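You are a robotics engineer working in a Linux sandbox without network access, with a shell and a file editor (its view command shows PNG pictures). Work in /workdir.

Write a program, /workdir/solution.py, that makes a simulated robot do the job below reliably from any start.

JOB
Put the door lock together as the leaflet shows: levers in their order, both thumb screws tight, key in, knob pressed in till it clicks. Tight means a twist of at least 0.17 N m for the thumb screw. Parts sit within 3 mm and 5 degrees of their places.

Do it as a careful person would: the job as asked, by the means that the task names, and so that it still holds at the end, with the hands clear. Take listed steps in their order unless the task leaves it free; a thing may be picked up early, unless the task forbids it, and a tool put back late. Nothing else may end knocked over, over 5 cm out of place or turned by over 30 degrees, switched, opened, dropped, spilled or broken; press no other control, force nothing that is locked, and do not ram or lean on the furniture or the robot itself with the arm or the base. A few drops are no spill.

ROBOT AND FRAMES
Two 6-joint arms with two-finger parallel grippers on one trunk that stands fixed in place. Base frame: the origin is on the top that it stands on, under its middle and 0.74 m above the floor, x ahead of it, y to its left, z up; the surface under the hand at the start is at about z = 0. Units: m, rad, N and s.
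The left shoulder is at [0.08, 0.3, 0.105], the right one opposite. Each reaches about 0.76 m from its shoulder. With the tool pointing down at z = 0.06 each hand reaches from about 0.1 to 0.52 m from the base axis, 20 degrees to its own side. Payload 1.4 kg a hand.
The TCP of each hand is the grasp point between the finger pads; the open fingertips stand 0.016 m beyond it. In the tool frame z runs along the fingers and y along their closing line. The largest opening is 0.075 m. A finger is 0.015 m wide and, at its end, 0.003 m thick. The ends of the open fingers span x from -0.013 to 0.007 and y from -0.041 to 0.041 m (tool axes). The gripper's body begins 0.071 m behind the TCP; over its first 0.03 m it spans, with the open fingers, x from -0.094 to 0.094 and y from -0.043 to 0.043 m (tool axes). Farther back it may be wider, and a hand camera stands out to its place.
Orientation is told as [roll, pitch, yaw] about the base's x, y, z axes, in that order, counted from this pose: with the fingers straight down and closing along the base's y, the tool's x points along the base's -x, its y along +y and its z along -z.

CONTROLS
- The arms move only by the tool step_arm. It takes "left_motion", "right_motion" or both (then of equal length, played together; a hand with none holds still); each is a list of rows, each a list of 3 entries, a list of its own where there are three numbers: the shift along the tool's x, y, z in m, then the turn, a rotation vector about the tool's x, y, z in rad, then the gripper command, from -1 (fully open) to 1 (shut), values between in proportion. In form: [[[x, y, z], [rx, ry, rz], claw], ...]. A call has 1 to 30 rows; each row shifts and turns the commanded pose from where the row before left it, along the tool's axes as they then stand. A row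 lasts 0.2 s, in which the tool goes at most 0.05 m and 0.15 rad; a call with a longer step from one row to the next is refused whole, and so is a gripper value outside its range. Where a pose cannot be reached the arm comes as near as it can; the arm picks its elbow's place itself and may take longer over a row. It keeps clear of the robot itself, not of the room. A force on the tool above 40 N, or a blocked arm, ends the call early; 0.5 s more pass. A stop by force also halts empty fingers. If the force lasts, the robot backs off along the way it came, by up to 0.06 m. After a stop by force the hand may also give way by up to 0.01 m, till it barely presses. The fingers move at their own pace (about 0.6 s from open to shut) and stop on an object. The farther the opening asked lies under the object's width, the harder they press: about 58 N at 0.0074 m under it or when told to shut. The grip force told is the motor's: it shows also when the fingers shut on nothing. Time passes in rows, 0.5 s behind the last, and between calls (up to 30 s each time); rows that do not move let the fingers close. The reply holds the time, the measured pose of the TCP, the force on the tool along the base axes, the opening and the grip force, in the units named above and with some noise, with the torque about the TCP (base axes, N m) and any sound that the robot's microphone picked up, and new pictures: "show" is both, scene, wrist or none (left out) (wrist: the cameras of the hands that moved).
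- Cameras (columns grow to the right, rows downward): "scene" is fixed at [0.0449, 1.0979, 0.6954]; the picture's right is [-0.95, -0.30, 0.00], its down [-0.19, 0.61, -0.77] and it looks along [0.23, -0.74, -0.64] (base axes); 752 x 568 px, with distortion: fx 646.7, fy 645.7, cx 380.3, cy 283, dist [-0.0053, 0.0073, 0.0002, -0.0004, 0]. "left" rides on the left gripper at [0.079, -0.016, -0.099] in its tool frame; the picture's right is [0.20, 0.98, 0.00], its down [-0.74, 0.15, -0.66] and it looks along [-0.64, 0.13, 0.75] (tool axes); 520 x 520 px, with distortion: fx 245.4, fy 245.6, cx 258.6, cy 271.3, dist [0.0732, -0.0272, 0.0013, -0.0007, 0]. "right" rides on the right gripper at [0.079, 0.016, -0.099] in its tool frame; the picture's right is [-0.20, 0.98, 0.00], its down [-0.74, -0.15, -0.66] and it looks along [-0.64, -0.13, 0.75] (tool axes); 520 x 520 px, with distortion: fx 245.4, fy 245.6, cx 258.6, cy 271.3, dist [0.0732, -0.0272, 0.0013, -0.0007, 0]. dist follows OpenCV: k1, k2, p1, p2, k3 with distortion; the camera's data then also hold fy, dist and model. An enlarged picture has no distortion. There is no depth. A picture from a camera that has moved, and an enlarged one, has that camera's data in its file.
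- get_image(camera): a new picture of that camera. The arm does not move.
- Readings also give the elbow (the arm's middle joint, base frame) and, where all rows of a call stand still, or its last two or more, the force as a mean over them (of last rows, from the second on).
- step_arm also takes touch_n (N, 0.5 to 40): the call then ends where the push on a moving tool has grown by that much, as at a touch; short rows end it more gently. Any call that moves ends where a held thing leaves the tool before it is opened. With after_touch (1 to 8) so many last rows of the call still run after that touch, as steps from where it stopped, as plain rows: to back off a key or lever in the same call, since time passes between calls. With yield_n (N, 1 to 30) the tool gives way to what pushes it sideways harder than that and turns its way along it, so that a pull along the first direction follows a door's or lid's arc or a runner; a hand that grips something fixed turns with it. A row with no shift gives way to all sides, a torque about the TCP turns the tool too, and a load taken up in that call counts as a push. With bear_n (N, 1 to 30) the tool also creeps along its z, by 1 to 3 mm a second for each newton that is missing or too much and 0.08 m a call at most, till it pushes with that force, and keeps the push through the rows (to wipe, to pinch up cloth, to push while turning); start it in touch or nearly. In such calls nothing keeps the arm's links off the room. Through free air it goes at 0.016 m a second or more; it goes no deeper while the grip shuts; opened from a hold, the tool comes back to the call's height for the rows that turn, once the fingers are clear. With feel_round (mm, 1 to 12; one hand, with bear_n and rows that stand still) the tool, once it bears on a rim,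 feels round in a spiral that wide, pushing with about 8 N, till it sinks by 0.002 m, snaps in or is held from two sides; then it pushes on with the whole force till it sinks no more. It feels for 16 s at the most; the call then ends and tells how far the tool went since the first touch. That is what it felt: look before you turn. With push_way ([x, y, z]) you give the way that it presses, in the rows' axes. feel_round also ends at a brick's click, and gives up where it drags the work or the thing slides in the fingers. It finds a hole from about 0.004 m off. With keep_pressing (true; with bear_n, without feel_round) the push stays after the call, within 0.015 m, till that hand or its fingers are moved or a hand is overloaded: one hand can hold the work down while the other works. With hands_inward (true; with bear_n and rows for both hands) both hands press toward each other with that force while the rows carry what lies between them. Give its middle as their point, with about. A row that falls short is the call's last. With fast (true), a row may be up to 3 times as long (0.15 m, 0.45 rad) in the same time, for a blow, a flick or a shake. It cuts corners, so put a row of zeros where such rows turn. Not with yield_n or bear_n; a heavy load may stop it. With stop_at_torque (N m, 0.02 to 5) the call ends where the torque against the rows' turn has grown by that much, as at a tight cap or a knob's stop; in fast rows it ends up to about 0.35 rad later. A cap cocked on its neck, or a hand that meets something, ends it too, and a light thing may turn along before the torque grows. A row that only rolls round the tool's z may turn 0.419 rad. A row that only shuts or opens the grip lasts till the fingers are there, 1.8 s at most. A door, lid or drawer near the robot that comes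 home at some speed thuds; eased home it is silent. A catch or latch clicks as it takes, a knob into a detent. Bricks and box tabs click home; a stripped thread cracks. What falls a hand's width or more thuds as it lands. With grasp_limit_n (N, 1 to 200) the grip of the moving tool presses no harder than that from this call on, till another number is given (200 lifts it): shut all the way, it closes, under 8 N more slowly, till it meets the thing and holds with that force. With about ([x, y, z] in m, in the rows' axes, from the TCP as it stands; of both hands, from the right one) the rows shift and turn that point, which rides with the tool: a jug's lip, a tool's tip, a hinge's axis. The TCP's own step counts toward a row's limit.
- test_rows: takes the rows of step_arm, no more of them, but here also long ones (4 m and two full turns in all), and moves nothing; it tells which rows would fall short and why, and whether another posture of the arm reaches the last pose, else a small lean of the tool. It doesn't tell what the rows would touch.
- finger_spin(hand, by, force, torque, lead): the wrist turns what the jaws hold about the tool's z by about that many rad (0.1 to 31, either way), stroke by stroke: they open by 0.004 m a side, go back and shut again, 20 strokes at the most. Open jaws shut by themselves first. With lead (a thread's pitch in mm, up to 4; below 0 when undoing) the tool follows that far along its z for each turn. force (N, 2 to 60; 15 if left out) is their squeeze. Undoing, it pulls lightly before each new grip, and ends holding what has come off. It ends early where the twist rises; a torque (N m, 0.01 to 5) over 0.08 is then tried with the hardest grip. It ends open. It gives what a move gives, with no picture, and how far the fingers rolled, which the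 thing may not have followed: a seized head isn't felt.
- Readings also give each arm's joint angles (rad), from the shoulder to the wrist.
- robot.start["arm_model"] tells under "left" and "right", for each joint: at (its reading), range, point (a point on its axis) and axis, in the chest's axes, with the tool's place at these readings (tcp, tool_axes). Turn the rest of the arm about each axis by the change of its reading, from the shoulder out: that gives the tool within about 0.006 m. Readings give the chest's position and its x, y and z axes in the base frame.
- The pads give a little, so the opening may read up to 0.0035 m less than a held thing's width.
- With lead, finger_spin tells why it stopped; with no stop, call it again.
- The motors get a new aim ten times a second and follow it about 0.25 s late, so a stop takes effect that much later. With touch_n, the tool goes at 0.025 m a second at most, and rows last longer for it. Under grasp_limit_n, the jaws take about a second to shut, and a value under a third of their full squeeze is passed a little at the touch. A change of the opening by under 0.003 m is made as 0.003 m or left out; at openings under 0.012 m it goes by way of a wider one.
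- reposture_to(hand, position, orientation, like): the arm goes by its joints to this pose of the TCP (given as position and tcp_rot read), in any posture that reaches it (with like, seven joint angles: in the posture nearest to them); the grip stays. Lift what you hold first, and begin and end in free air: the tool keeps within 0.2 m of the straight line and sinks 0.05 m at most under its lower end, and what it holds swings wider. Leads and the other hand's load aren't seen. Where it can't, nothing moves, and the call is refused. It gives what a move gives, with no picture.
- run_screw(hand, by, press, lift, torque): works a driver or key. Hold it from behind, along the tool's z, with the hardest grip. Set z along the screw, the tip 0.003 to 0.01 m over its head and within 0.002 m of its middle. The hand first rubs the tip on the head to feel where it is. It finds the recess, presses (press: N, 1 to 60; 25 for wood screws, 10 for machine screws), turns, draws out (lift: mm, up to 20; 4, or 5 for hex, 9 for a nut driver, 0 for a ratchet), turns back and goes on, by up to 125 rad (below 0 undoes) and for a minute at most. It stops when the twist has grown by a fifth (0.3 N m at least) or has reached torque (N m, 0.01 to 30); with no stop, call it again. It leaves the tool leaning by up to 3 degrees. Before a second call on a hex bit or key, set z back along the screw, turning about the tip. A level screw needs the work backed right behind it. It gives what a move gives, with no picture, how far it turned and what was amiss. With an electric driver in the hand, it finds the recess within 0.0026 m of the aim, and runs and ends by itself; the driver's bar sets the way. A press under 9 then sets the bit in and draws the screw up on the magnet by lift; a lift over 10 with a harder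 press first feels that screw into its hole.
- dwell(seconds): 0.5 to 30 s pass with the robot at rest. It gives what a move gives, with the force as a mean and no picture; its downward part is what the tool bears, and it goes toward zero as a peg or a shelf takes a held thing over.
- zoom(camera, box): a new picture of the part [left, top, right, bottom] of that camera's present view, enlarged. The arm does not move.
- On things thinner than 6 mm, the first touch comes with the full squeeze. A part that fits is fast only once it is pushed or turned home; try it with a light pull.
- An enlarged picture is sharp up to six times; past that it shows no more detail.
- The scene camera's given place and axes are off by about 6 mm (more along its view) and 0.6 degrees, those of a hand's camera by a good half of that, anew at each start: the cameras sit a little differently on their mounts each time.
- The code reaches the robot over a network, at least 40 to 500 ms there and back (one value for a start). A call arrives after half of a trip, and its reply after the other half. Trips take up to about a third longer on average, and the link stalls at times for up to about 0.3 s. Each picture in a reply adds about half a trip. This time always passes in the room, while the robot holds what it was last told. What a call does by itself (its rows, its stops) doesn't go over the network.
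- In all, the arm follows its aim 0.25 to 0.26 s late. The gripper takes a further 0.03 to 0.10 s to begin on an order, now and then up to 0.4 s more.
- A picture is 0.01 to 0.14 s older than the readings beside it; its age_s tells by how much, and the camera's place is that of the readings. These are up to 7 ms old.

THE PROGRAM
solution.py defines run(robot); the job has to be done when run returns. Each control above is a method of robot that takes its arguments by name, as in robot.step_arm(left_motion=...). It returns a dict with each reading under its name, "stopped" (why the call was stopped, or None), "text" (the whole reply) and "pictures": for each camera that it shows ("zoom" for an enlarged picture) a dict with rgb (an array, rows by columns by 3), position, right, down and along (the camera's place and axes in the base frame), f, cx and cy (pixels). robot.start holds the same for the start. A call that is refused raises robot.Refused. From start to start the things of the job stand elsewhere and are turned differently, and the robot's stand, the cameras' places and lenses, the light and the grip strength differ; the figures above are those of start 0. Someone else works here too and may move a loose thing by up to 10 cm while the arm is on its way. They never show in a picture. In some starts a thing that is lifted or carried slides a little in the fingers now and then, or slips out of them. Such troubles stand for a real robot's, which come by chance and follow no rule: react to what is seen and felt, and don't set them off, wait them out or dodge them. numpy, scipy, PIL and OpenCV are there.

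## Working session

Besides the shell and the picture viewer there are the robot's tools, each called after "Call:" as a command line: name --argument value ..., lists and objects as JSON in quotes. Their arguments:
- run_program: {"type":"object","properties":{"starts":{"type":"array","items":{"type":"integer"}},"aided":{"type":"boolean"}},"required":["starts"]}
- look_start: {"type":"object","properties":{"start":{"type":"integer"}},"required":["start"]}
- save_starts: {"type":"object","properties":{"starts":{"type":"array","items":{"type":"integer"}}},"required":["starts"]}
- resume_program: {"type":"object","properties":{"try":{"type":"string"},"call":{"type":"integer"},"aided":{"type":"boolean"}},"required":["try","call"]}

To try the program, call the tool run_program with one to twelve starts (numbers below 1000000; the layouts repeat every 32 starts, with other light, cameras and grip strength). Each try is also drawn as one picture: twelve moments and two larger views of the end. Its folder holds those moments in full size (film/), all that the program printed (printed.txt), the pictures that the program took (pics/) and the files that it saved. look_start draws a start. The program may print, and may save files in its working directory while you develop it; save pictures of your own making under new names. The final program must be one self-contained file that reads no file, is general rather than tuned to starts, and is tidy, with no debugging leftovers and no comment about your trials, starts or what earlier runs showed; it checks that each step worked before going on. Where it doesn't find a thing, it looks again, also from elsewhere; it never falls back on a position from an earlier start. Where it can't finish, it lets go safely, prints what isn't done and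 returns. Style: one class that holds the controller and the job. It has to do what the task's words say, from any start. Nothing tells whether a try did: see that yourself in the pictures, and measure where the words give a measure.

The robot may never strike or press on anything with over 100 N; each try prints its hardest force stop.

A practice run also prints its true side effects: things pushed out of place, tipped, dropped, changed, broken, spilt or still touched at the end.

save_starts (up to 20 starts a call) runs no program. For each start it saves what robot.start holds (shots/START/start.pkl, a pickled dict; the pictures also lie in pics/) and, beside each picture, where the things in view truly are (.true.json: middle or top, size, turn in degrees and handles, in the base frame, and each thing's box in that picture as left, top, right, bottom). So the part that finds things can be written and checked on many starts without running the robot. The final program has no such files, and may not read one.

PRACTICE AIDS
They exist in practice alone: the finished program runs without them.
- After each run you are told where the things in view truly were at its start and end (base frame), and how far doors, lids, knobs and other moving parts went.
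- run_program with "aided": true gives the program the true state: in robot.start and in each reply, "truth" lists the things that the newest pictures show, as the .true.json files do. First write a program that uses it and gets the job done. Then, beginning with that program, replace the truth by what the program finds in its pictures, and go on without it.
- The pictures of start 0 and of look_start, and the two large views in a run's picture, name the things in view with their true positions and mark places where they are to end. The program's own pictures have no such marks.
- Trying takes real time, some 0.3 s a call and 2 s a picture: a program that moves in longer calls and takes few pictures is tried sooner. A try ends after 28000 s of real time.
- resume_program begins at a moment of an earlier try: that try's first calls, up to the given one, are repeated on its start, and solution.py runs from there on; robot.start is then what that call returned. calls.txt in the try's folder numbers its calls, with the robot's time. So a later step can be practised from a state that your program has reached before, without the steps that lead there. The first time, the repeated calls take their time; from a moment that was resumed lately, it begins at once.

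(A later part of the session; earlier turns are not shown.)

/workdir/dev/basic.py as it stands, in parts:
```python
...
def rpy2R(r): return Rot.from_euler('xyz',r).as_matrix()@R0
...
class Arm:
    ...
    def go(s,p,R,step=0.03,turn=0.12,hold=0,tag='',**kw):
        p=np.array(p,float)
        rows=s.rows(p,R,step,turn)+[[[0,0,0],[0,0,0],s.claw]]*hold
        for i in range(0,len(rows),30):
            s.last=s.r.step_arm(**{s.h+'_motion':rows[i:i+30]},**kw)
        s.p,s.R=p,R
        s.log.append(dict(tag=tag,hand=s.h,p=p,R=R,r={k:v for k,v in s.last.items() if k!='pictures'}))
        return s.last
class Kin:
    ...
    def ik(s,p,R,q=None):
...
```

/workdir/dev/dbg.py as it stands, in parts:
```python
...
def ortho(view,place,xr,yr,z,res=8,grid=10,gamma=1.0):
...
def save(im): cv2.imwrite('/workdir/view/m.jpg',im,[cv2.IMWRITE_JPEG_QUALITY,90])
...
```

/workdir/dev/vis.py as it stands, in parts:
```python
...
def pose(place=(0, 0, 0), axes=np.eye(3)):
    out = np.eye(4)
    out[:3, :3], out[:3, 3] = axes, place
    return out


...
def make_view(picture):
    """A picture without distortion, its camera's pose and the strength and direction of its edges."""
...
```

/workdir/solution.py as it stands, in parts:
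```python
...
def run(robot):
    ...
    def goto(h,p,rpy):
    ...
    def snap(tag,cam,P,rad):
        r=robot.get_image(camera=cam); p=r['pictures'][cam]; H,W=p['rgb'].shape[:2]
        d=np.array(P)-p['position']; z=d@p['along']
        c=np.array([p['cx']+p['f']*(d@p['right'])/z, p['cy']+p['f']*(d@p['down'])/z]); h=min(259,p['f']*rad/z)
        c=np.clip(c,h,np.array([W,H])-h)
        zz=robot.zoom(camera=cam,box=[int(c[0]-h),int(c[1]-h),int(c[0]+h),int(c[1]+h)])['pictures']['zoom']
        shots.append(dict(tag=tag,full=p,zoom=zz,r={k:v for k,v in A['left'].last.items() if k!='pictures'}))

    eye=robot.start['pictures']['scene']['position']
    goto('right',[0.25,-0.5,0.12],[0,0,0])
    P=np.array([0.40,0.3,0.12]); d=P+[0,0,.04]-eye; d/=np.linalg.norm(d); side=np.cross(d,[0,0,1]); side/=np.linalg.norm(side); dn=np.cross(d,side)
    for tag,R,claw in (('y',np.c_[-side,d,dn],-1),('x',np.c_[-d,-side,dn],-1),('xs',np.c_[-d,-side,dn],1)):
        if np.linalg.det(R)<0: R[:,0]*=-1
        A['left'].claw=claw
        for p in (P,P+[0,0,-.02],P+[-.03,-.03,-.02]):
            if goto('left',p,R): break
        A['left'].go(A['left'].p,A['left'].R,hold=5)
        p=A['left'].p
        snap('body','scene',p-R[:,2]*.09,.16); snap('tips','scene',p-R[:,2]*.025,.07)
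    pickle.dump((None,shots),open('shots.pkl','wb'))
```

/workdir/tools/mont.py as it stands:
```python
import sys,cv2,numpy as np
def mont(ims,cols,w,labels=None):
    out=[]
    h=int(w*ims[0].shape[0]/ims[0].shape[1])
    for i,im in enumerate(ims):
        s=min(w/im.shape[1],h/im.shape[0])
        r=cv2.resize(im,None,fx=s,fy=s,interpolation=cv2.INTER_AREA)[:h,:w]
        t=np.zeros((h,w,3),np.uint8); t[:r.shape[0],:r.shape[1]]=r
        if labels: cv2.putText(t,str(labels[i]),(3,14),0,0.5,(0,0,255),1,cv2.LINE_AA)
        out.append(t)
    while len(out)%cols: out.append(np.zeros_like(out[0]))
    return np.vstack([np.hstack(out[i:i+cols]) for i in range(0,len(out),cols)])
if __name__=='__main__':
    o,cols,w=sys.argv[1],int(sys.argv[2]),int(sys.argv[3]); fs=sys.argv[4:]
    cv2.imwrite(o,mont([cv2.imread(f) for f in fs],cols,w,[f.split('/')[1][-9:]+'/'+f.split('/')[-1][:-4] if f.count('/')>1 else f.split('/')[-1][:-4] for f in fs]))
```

View /workdir/view/m.jpg

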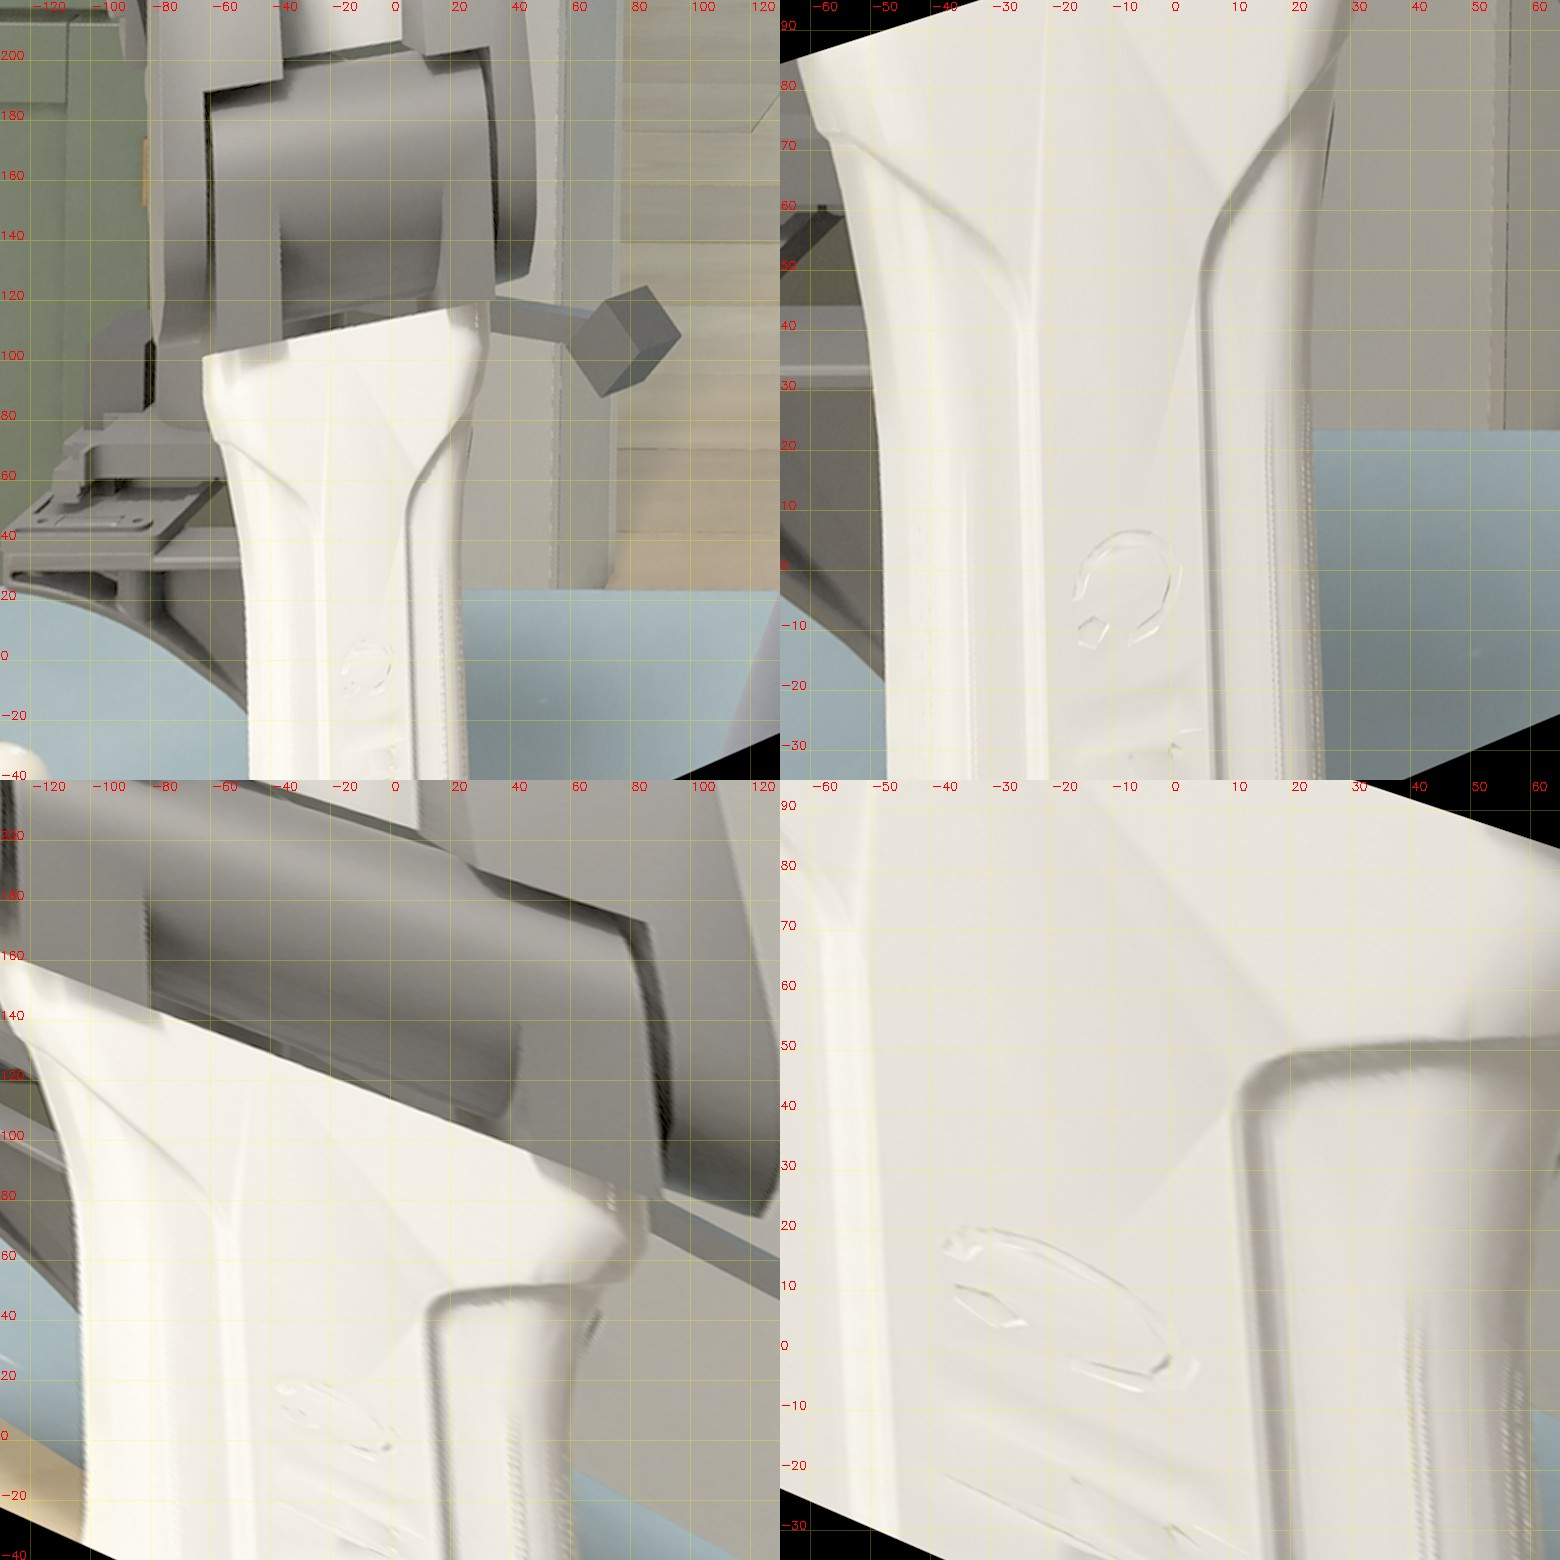

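```bash
cd /workdir; python3 - <<'E'
s=open('solution.py').read()
i=s.index("    eye=robot.start")
s=s[:i]+'''
    eye=robot.start['pictures']['scene']['position']
    P=np.array([0.3,0.36,0.12]); d=P+[0,0,.04]-eye; d/=np.linalg.norm(d); side=np.cross(d,[0,0,1]); side/=np.linalg.norm(side); dn=np.cross(d,side)
    for tag,R,claw in (('y',np.c_[side,-d,dn],-1),('x',np.c_[d,side,dn],-1),('xs',np.c_[d,side,dn],1)):
        if np.linalg.det(R)<0: R[:,1]*=-1
        A['left'].claw=claw
        if robot.start.get('dry'): print(KK['left'].ik(P,R),R); continue
        goto('left',P,R)
        A['left'].go(A['left'].p,A['left'].R,hold=5)
        p=A['left'].p
        snap('body','scene',p-R[:,2]*.09,.17); snap('tips','scene',p-R[:,2]*.025,.08)
    if shots: pickle.dump((None,shots),open('shots.pkl','wb'))
'''
open('solution.py','w').write(s)
import pickle,types,solution
st=pickle.load(open('shots/25/start.pkl','rb')); st['dry']=1
solution.run(types.SimpleNamespace(start=st))
E
```

```text
(array([0.06065664, 0.22838282, 1.72147336, 1.44015129, 2.1432    ,
       0.43817622]), np.True_) [[-0.95418004 -0.24379579 -0.17350523]
 [-0.2992331   0.7774042   0.55326509]
 [ 0.          0.57983301 -0.81473534]]
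(array([-0.00824052,  0.00497855,  1.86763461,  1.47338619,  2.1587223 ,
        1.92870325]), np.True_) [[ 0.24379579 -0.95418004 -0.17350523]
 [-0.7774042  -0.2992331   0.55326509]
 [-0.57983301  0.         -0.81473534]]
(array([-0.00824052,  0.00497855,  1.86763461,  1.47338619,  2.1587223 ,
        1.92870325]), np.True_) [[ 0.24379579 -0.95418004 -0.17350523]
 [-0.7774042  -0.2992331   0.55326509]
 [-0.57983301  0.         -0.81473534]]
```

Call:
run_program --starts '[25]'

```text
start 25: the program ran to its end; ended at 26 s after 21 calls; force stops 0; side effects: none; picture: runs/010_start25/film.png
truly, at the start (base frame, m): latch bolt middle [0.416, 0.454, 0.022], turned -90.0 degrees; spindle follower middle [0.468, 0.377, 0.026], turned -103.0 degrees; coil spring middle [0.418, 0.357, 0.018], turned -170.0 degrees; dead bolt middle [0.176, 0.465, 0.025], turned 180.0 degrees; brass lock lever middle [0.31, 0.064, 0.023], turned -90.0 degrees; copper lock lever middle [0.2, 0.064, 0.023], turned -90.0 degrees; blued lock lever middle [0.255, 0.064, 0.023], turned -90.0 degrees; lock cover middle [0.425, 0.035, 0.03], turned -90.0 degrees; door key middle [0.205, 0.198, 0.05], turned -90.0 degrees; thumb screw middle [0.194, 0.508, 0.025], turned 56.0 degrees; thumb screw middle [0.227, 0.381, 0.025], turned 11.0 degrees; door knob middle [0.379, 0.616, 0.028], turned 0.0 degrees; lock case middle [0.33, 0.25, 0.026], turned -90.0 degrees; lock parts board middle [0.33, 0.25, 0.026], turned -90.0 degrees; striped cloth middle [0.626, -0.116, 0.026], its own corners [[0.558, -0.107, 0.001], [0.621, -0.235, 0.001], [0.604, -0.209, 0.057], [0.653, 0.046, 0.001]], 18% lying open; door lock leaflet middle [0.611, 0.573, 0.133], turned -88.0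 degrees
truly, at the end (base frame, m): latch bolt middle [0.416, 0.454, 0.022], turned -90.0 degrees; spindle follower middle [0.468, 0.377, 0.026], turned -103.0 degrees; coil spring middle [0.418, 0.357, 0.018], turned -170.0 degrees; dead bolt middle [0.176, 0.465, 0.025], turned 180.0 degrees; brass lock lever middle [0.31, 0.064, 0.023], turned -90.0 degrees; copper lock lever middle [0.2, 0.064, 0.023], turned -90.0 degrees; blued lock lever middle [0.255, 0.064, 0.023], turned -90.0 degrees; lock cover middle [0.425, 0.035, 0.03], turned -90.0 degrees; door key middle [0.205, 0.198, 0.05], turned -90.0 degrees; thumb screw middle [0.194, 0.508, 0.025], turned 56.0 degrees; thumb screw middle [0.227, 0.381, 0.025], turned 11.0 degrees; door knob middle [0.379, 0.616, 0.028], turned 0.0 degrees; lock case middle [0.33, 0.25, 0.026], turned -90.0 degrees; lock parts board middle [0.33, 0.25, 0.026], turned -90.0 degrees; striped cloth middle [0.626, -0.116, 0.026], its own corners [[0.558, -0.107, 0.001], [0.621, -0.235, 0.001], [0.604, -0.209, 0.057], [0.653, 0.046, 0.001]], 18% lying open; door lock leaflet middle [0.611, 0.573, 0.133], turned -88.0 degrees
```

```bash
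cd /workdir; python3 - <<'E'
import sys; sys.path.insert(0,'/workdir/dev')
from dbg import *
from basic import rpy2R
tr,sh=pickle.load(open('runs/010_start25/shots.pkl','rb')); ims=[]
for i,s in enumerate(sh[:4]):
    v=make_view(s['zoom']); T=pose(s['r']['left_position'],rpy2R(s['r']['left_tcp_rot']))
    F=T@pose((0,0,0),np.c_[X,-Z,Y] if i<2 else np.c_[Y,-Z,-X])
    if i%2==0: ims.append(ortho(v,F,(-130,130),(-40,220),0 if i<2 else 30,res=3,grid=20,gamma=.5))
    else: ims.append(ortho(v,F,(-75,55) if i<2 else (-65,65),(-35,95),-37 if i<2 else 0,res=6,grid=10,gamma=.5))
save(mont(ims,2,700))
E
```

```text
(no output)
```

View /workdir/view/m.jpg

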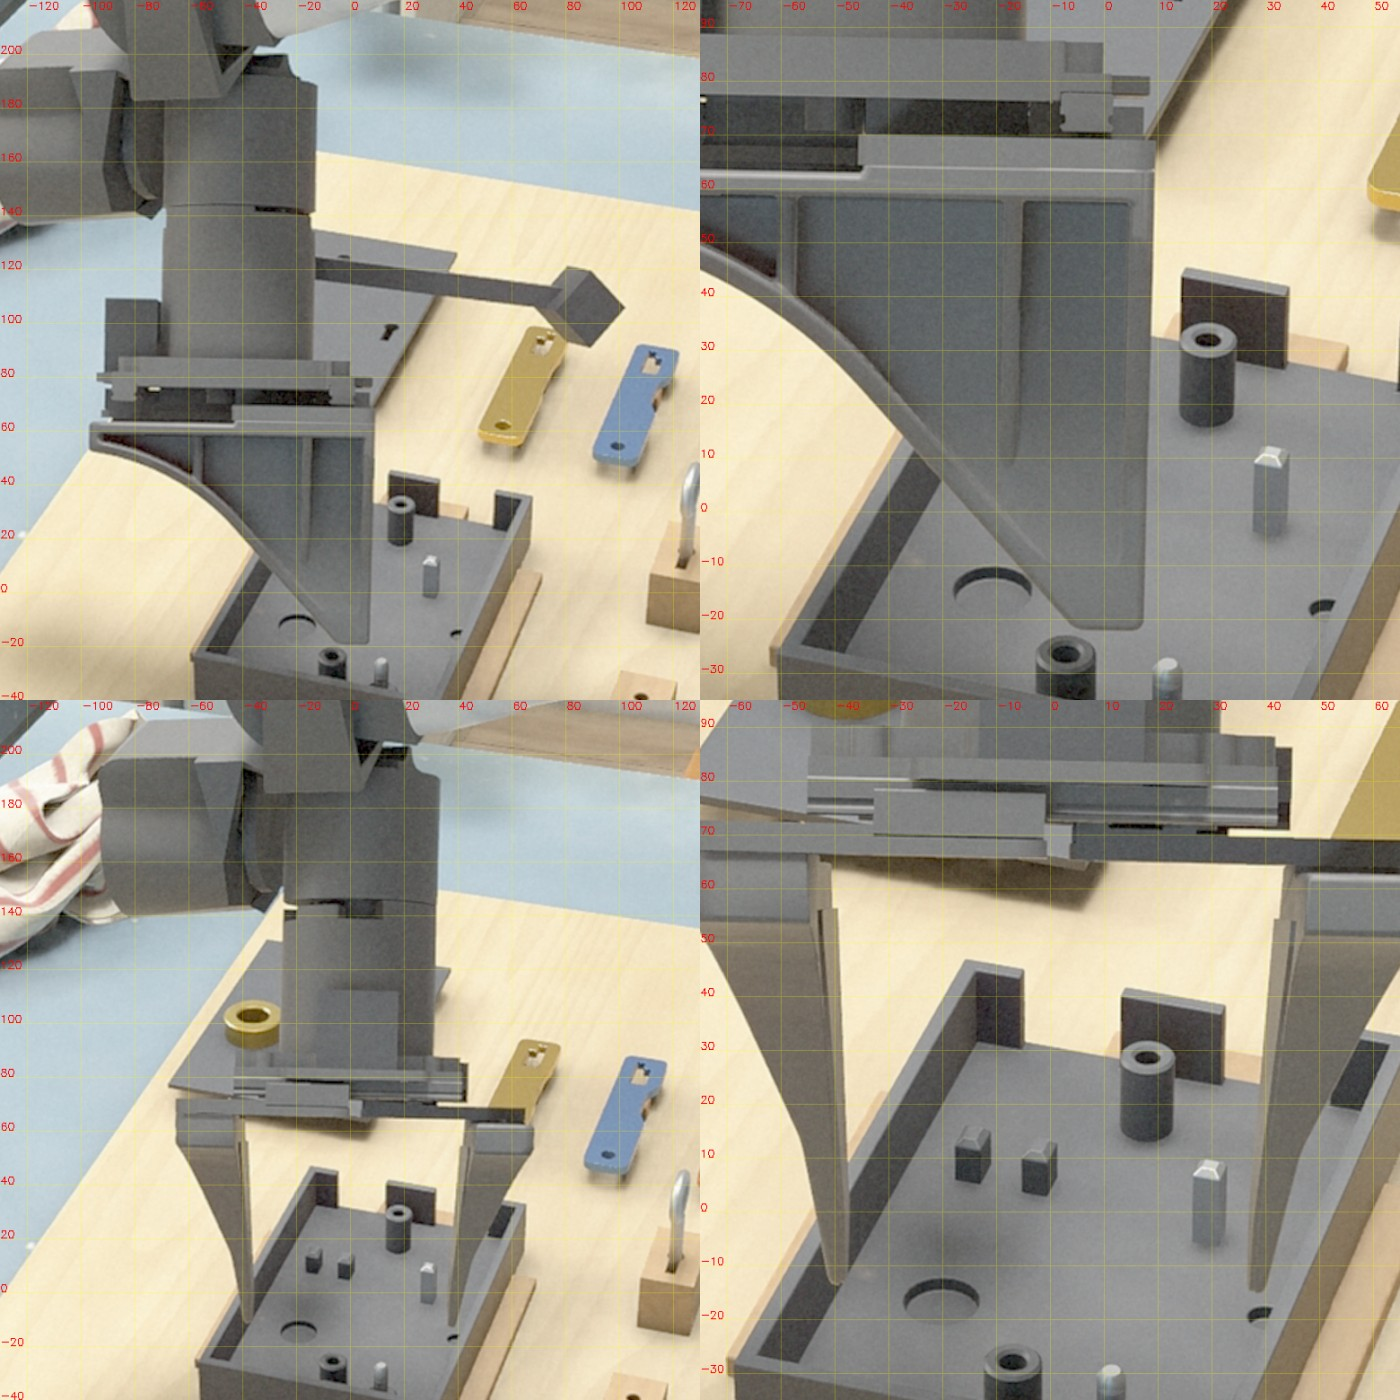

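```bash
cd /workdir && ls -la . dev tools runs view | head -120
```

```text
.:
total 44
drwxr-xr-x  9 agent agent 4096 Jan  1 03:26 .
drwxr-xr-x 22 root  root  4096 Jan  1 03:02 ..
drwxr-xr-x  3 agent agent 4096 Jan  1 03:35 dev
drwxr-xr-x  2 agent agent 4096 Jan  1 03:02 pics
drwxr-xr-x 14 agent agent 4096 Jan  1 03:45 runs
drwxr-xr-x 34 agent agent 4096 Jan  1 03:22 shots
-rw-r--r--  1 agent agent 2031 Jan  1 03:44 solution.py
drwxr-xr-x  3 agent agent 4096 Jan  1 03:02 start0
drwxr-xr-x  2 agent agent 4096 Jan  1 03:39 tools
drwxr-xr-x  2 agent agent 4096 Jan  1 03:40 view

dev:
total 40
drwxr-xr-x 3 agent agent  4096 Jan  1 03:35 .
drwxr-xr-x 9 agent agent  4096 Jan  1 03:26 ..
drwxr-xr-x 2 agent agent  4096 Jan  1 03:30 __pycache__
-rw-r--r-- 1 agent agent  2651 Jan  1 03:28 basic.py
-rw-r--r-- 1 agent agent  2051 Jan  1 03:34 dbg.py
-rw-r--r-- 1 agent agent  4064 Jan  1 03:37 fitgeo.py
-rw-r--r-- 1 agent agent 16028 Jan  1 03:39 vis.py

runs:
total 56
drwxr-xr-x 14 agent agent 4096 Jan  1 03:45 .
drwxr-xr-x  9 agent agent 4096 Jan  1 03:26 ..
drwxr-xr-x  3 agent agent 4096 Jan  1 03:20 002_start1
drwxr-xr-x  4 agent agent 4096 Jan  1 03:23 004_start1
drwxr-xr-x  4 agent agent 4096 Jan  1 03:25 005_start14
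drwxr-xr-x  4 agent agent 4096 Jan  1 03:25 005_start2
drwxr-xr-x  4 agent agent 4096 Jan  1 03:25 005_start22
drwxr-xr-x  4 agent agent 4096 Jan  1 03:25 005_start9
drwxr-xr-x  4 agent agent 4096 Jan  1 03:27 006_start0
drwxr-xr-x  4 agent agent 4096 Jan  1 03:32 007_start14
drwxr-xr-x  4 agent agent 4096 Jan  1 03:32 007_start22
drwxr-xr-x  4 agent agent 4096 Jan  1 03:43 008_start22
drwxr-xr-x  4 agent agent 4096 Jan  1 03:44 009_start27
drwxr-xr-x  4 agent agent 4096 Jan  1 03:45 010_start25

tools:
total 52
drwxr-xr-x 2 agent agent 4096 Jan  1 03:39 .
drwxr-xr-x 9 agent agent 4096 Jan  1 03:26 ..
-rw-r--r-- 1 agent agent 2406 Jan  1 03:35 g_case.py
-rw-r--r-- 1 agent agent 2412 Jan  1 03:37 g_case2.py
-rw-r--r-- 1 agent agent 3921 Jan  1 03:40 g_parts.py
-rw-r--r-- 1 agent agent  850 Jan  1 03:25 mont.py
-rw-r--r-- 1 agent agent  729 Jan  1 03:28 parts.py
-rw-r--r-- 1 agent agent  560 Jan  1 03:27 showlog.py
-rw-r--r-- 1 agent agent  769 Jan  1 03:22 summ.py
-rw-r--r-- 1 agent agent  962 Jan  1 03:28 t1.py
-rw-r--r-- 1 agent agent  421 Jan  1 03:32 t2.py
-rw-r--r-- 1 agent agent 1149 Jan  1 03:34 t3.py
-rw-r--r-- 1 agent agent  460 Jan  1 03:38 t4.py

view:
total 21816
drwxr-xr-x 2 agent agent     4096 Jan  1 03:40 .
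drwxr-xr-x 9 agent agent     4096 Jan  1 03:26 ..
-rw-r--r-- 1 agent agent     1437 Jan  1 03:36 case_par.pkl
-rw-r--r-- 1 agent agent     1420 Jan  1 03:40 case_par2.pkl
-rw-r--r-- 1 agent agent 16234881 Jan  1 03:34 casefits.pkl
-rw-r--r-- 1 agent agent      563 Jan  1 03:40 cover_par.pkl
-rw-r--r-- 1 agent agent      326 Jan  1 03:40 dead_par.pkl
-rw-r--r-- 1 agent agent      468 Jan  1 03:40 follower_par.pkl
-rw-r--r-- 1 agent agent   856701 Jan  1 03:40 g_cover.png
-rw-r--r-- 1 agent agent   725856 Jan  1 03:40 g_dead.png
-rw-r--r-- 1 agent agent   766206 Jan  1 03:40 g_follower.png
-rw-r--r-- 1 agent agent   764191 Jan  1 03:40 g_knob.png
-rw-r--r-- 1 agent agent   791388 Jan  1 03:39 g_latch.png
-rw-r--r-- 1 agent agent   755037 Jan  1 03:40 g_lever.png
-rw-r--r-- 1 agent agent   706882 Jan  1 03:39 g_screw.png
-rw-r--r-- 1 agent agent      342 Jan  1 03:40 knob_par.pkl
-rw-r--r-- 1 agent agent      448 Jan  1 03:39 latch_par.pkl
-rw-r--r-- 1 agent agent      513 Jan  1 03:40 lever_par.pkl
-rw-r--r-- 1 agent agent   334305 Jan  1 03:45 m.jpg
-rw-r--r-- 1 agent agent   285405 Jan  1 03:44 m1.jpg
-rw-r--r-- 1 agent agent      610 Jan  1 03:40 o1.txt
-rw-r--r-- 1 agent agent      359 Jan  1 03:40 o2.txt
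-rw-r--r-- 1 agent agent      226 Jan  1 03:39 screw_par.pkl
-rw-r--r-- 1 agent agent    40522 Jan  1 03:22 summ.txt
```

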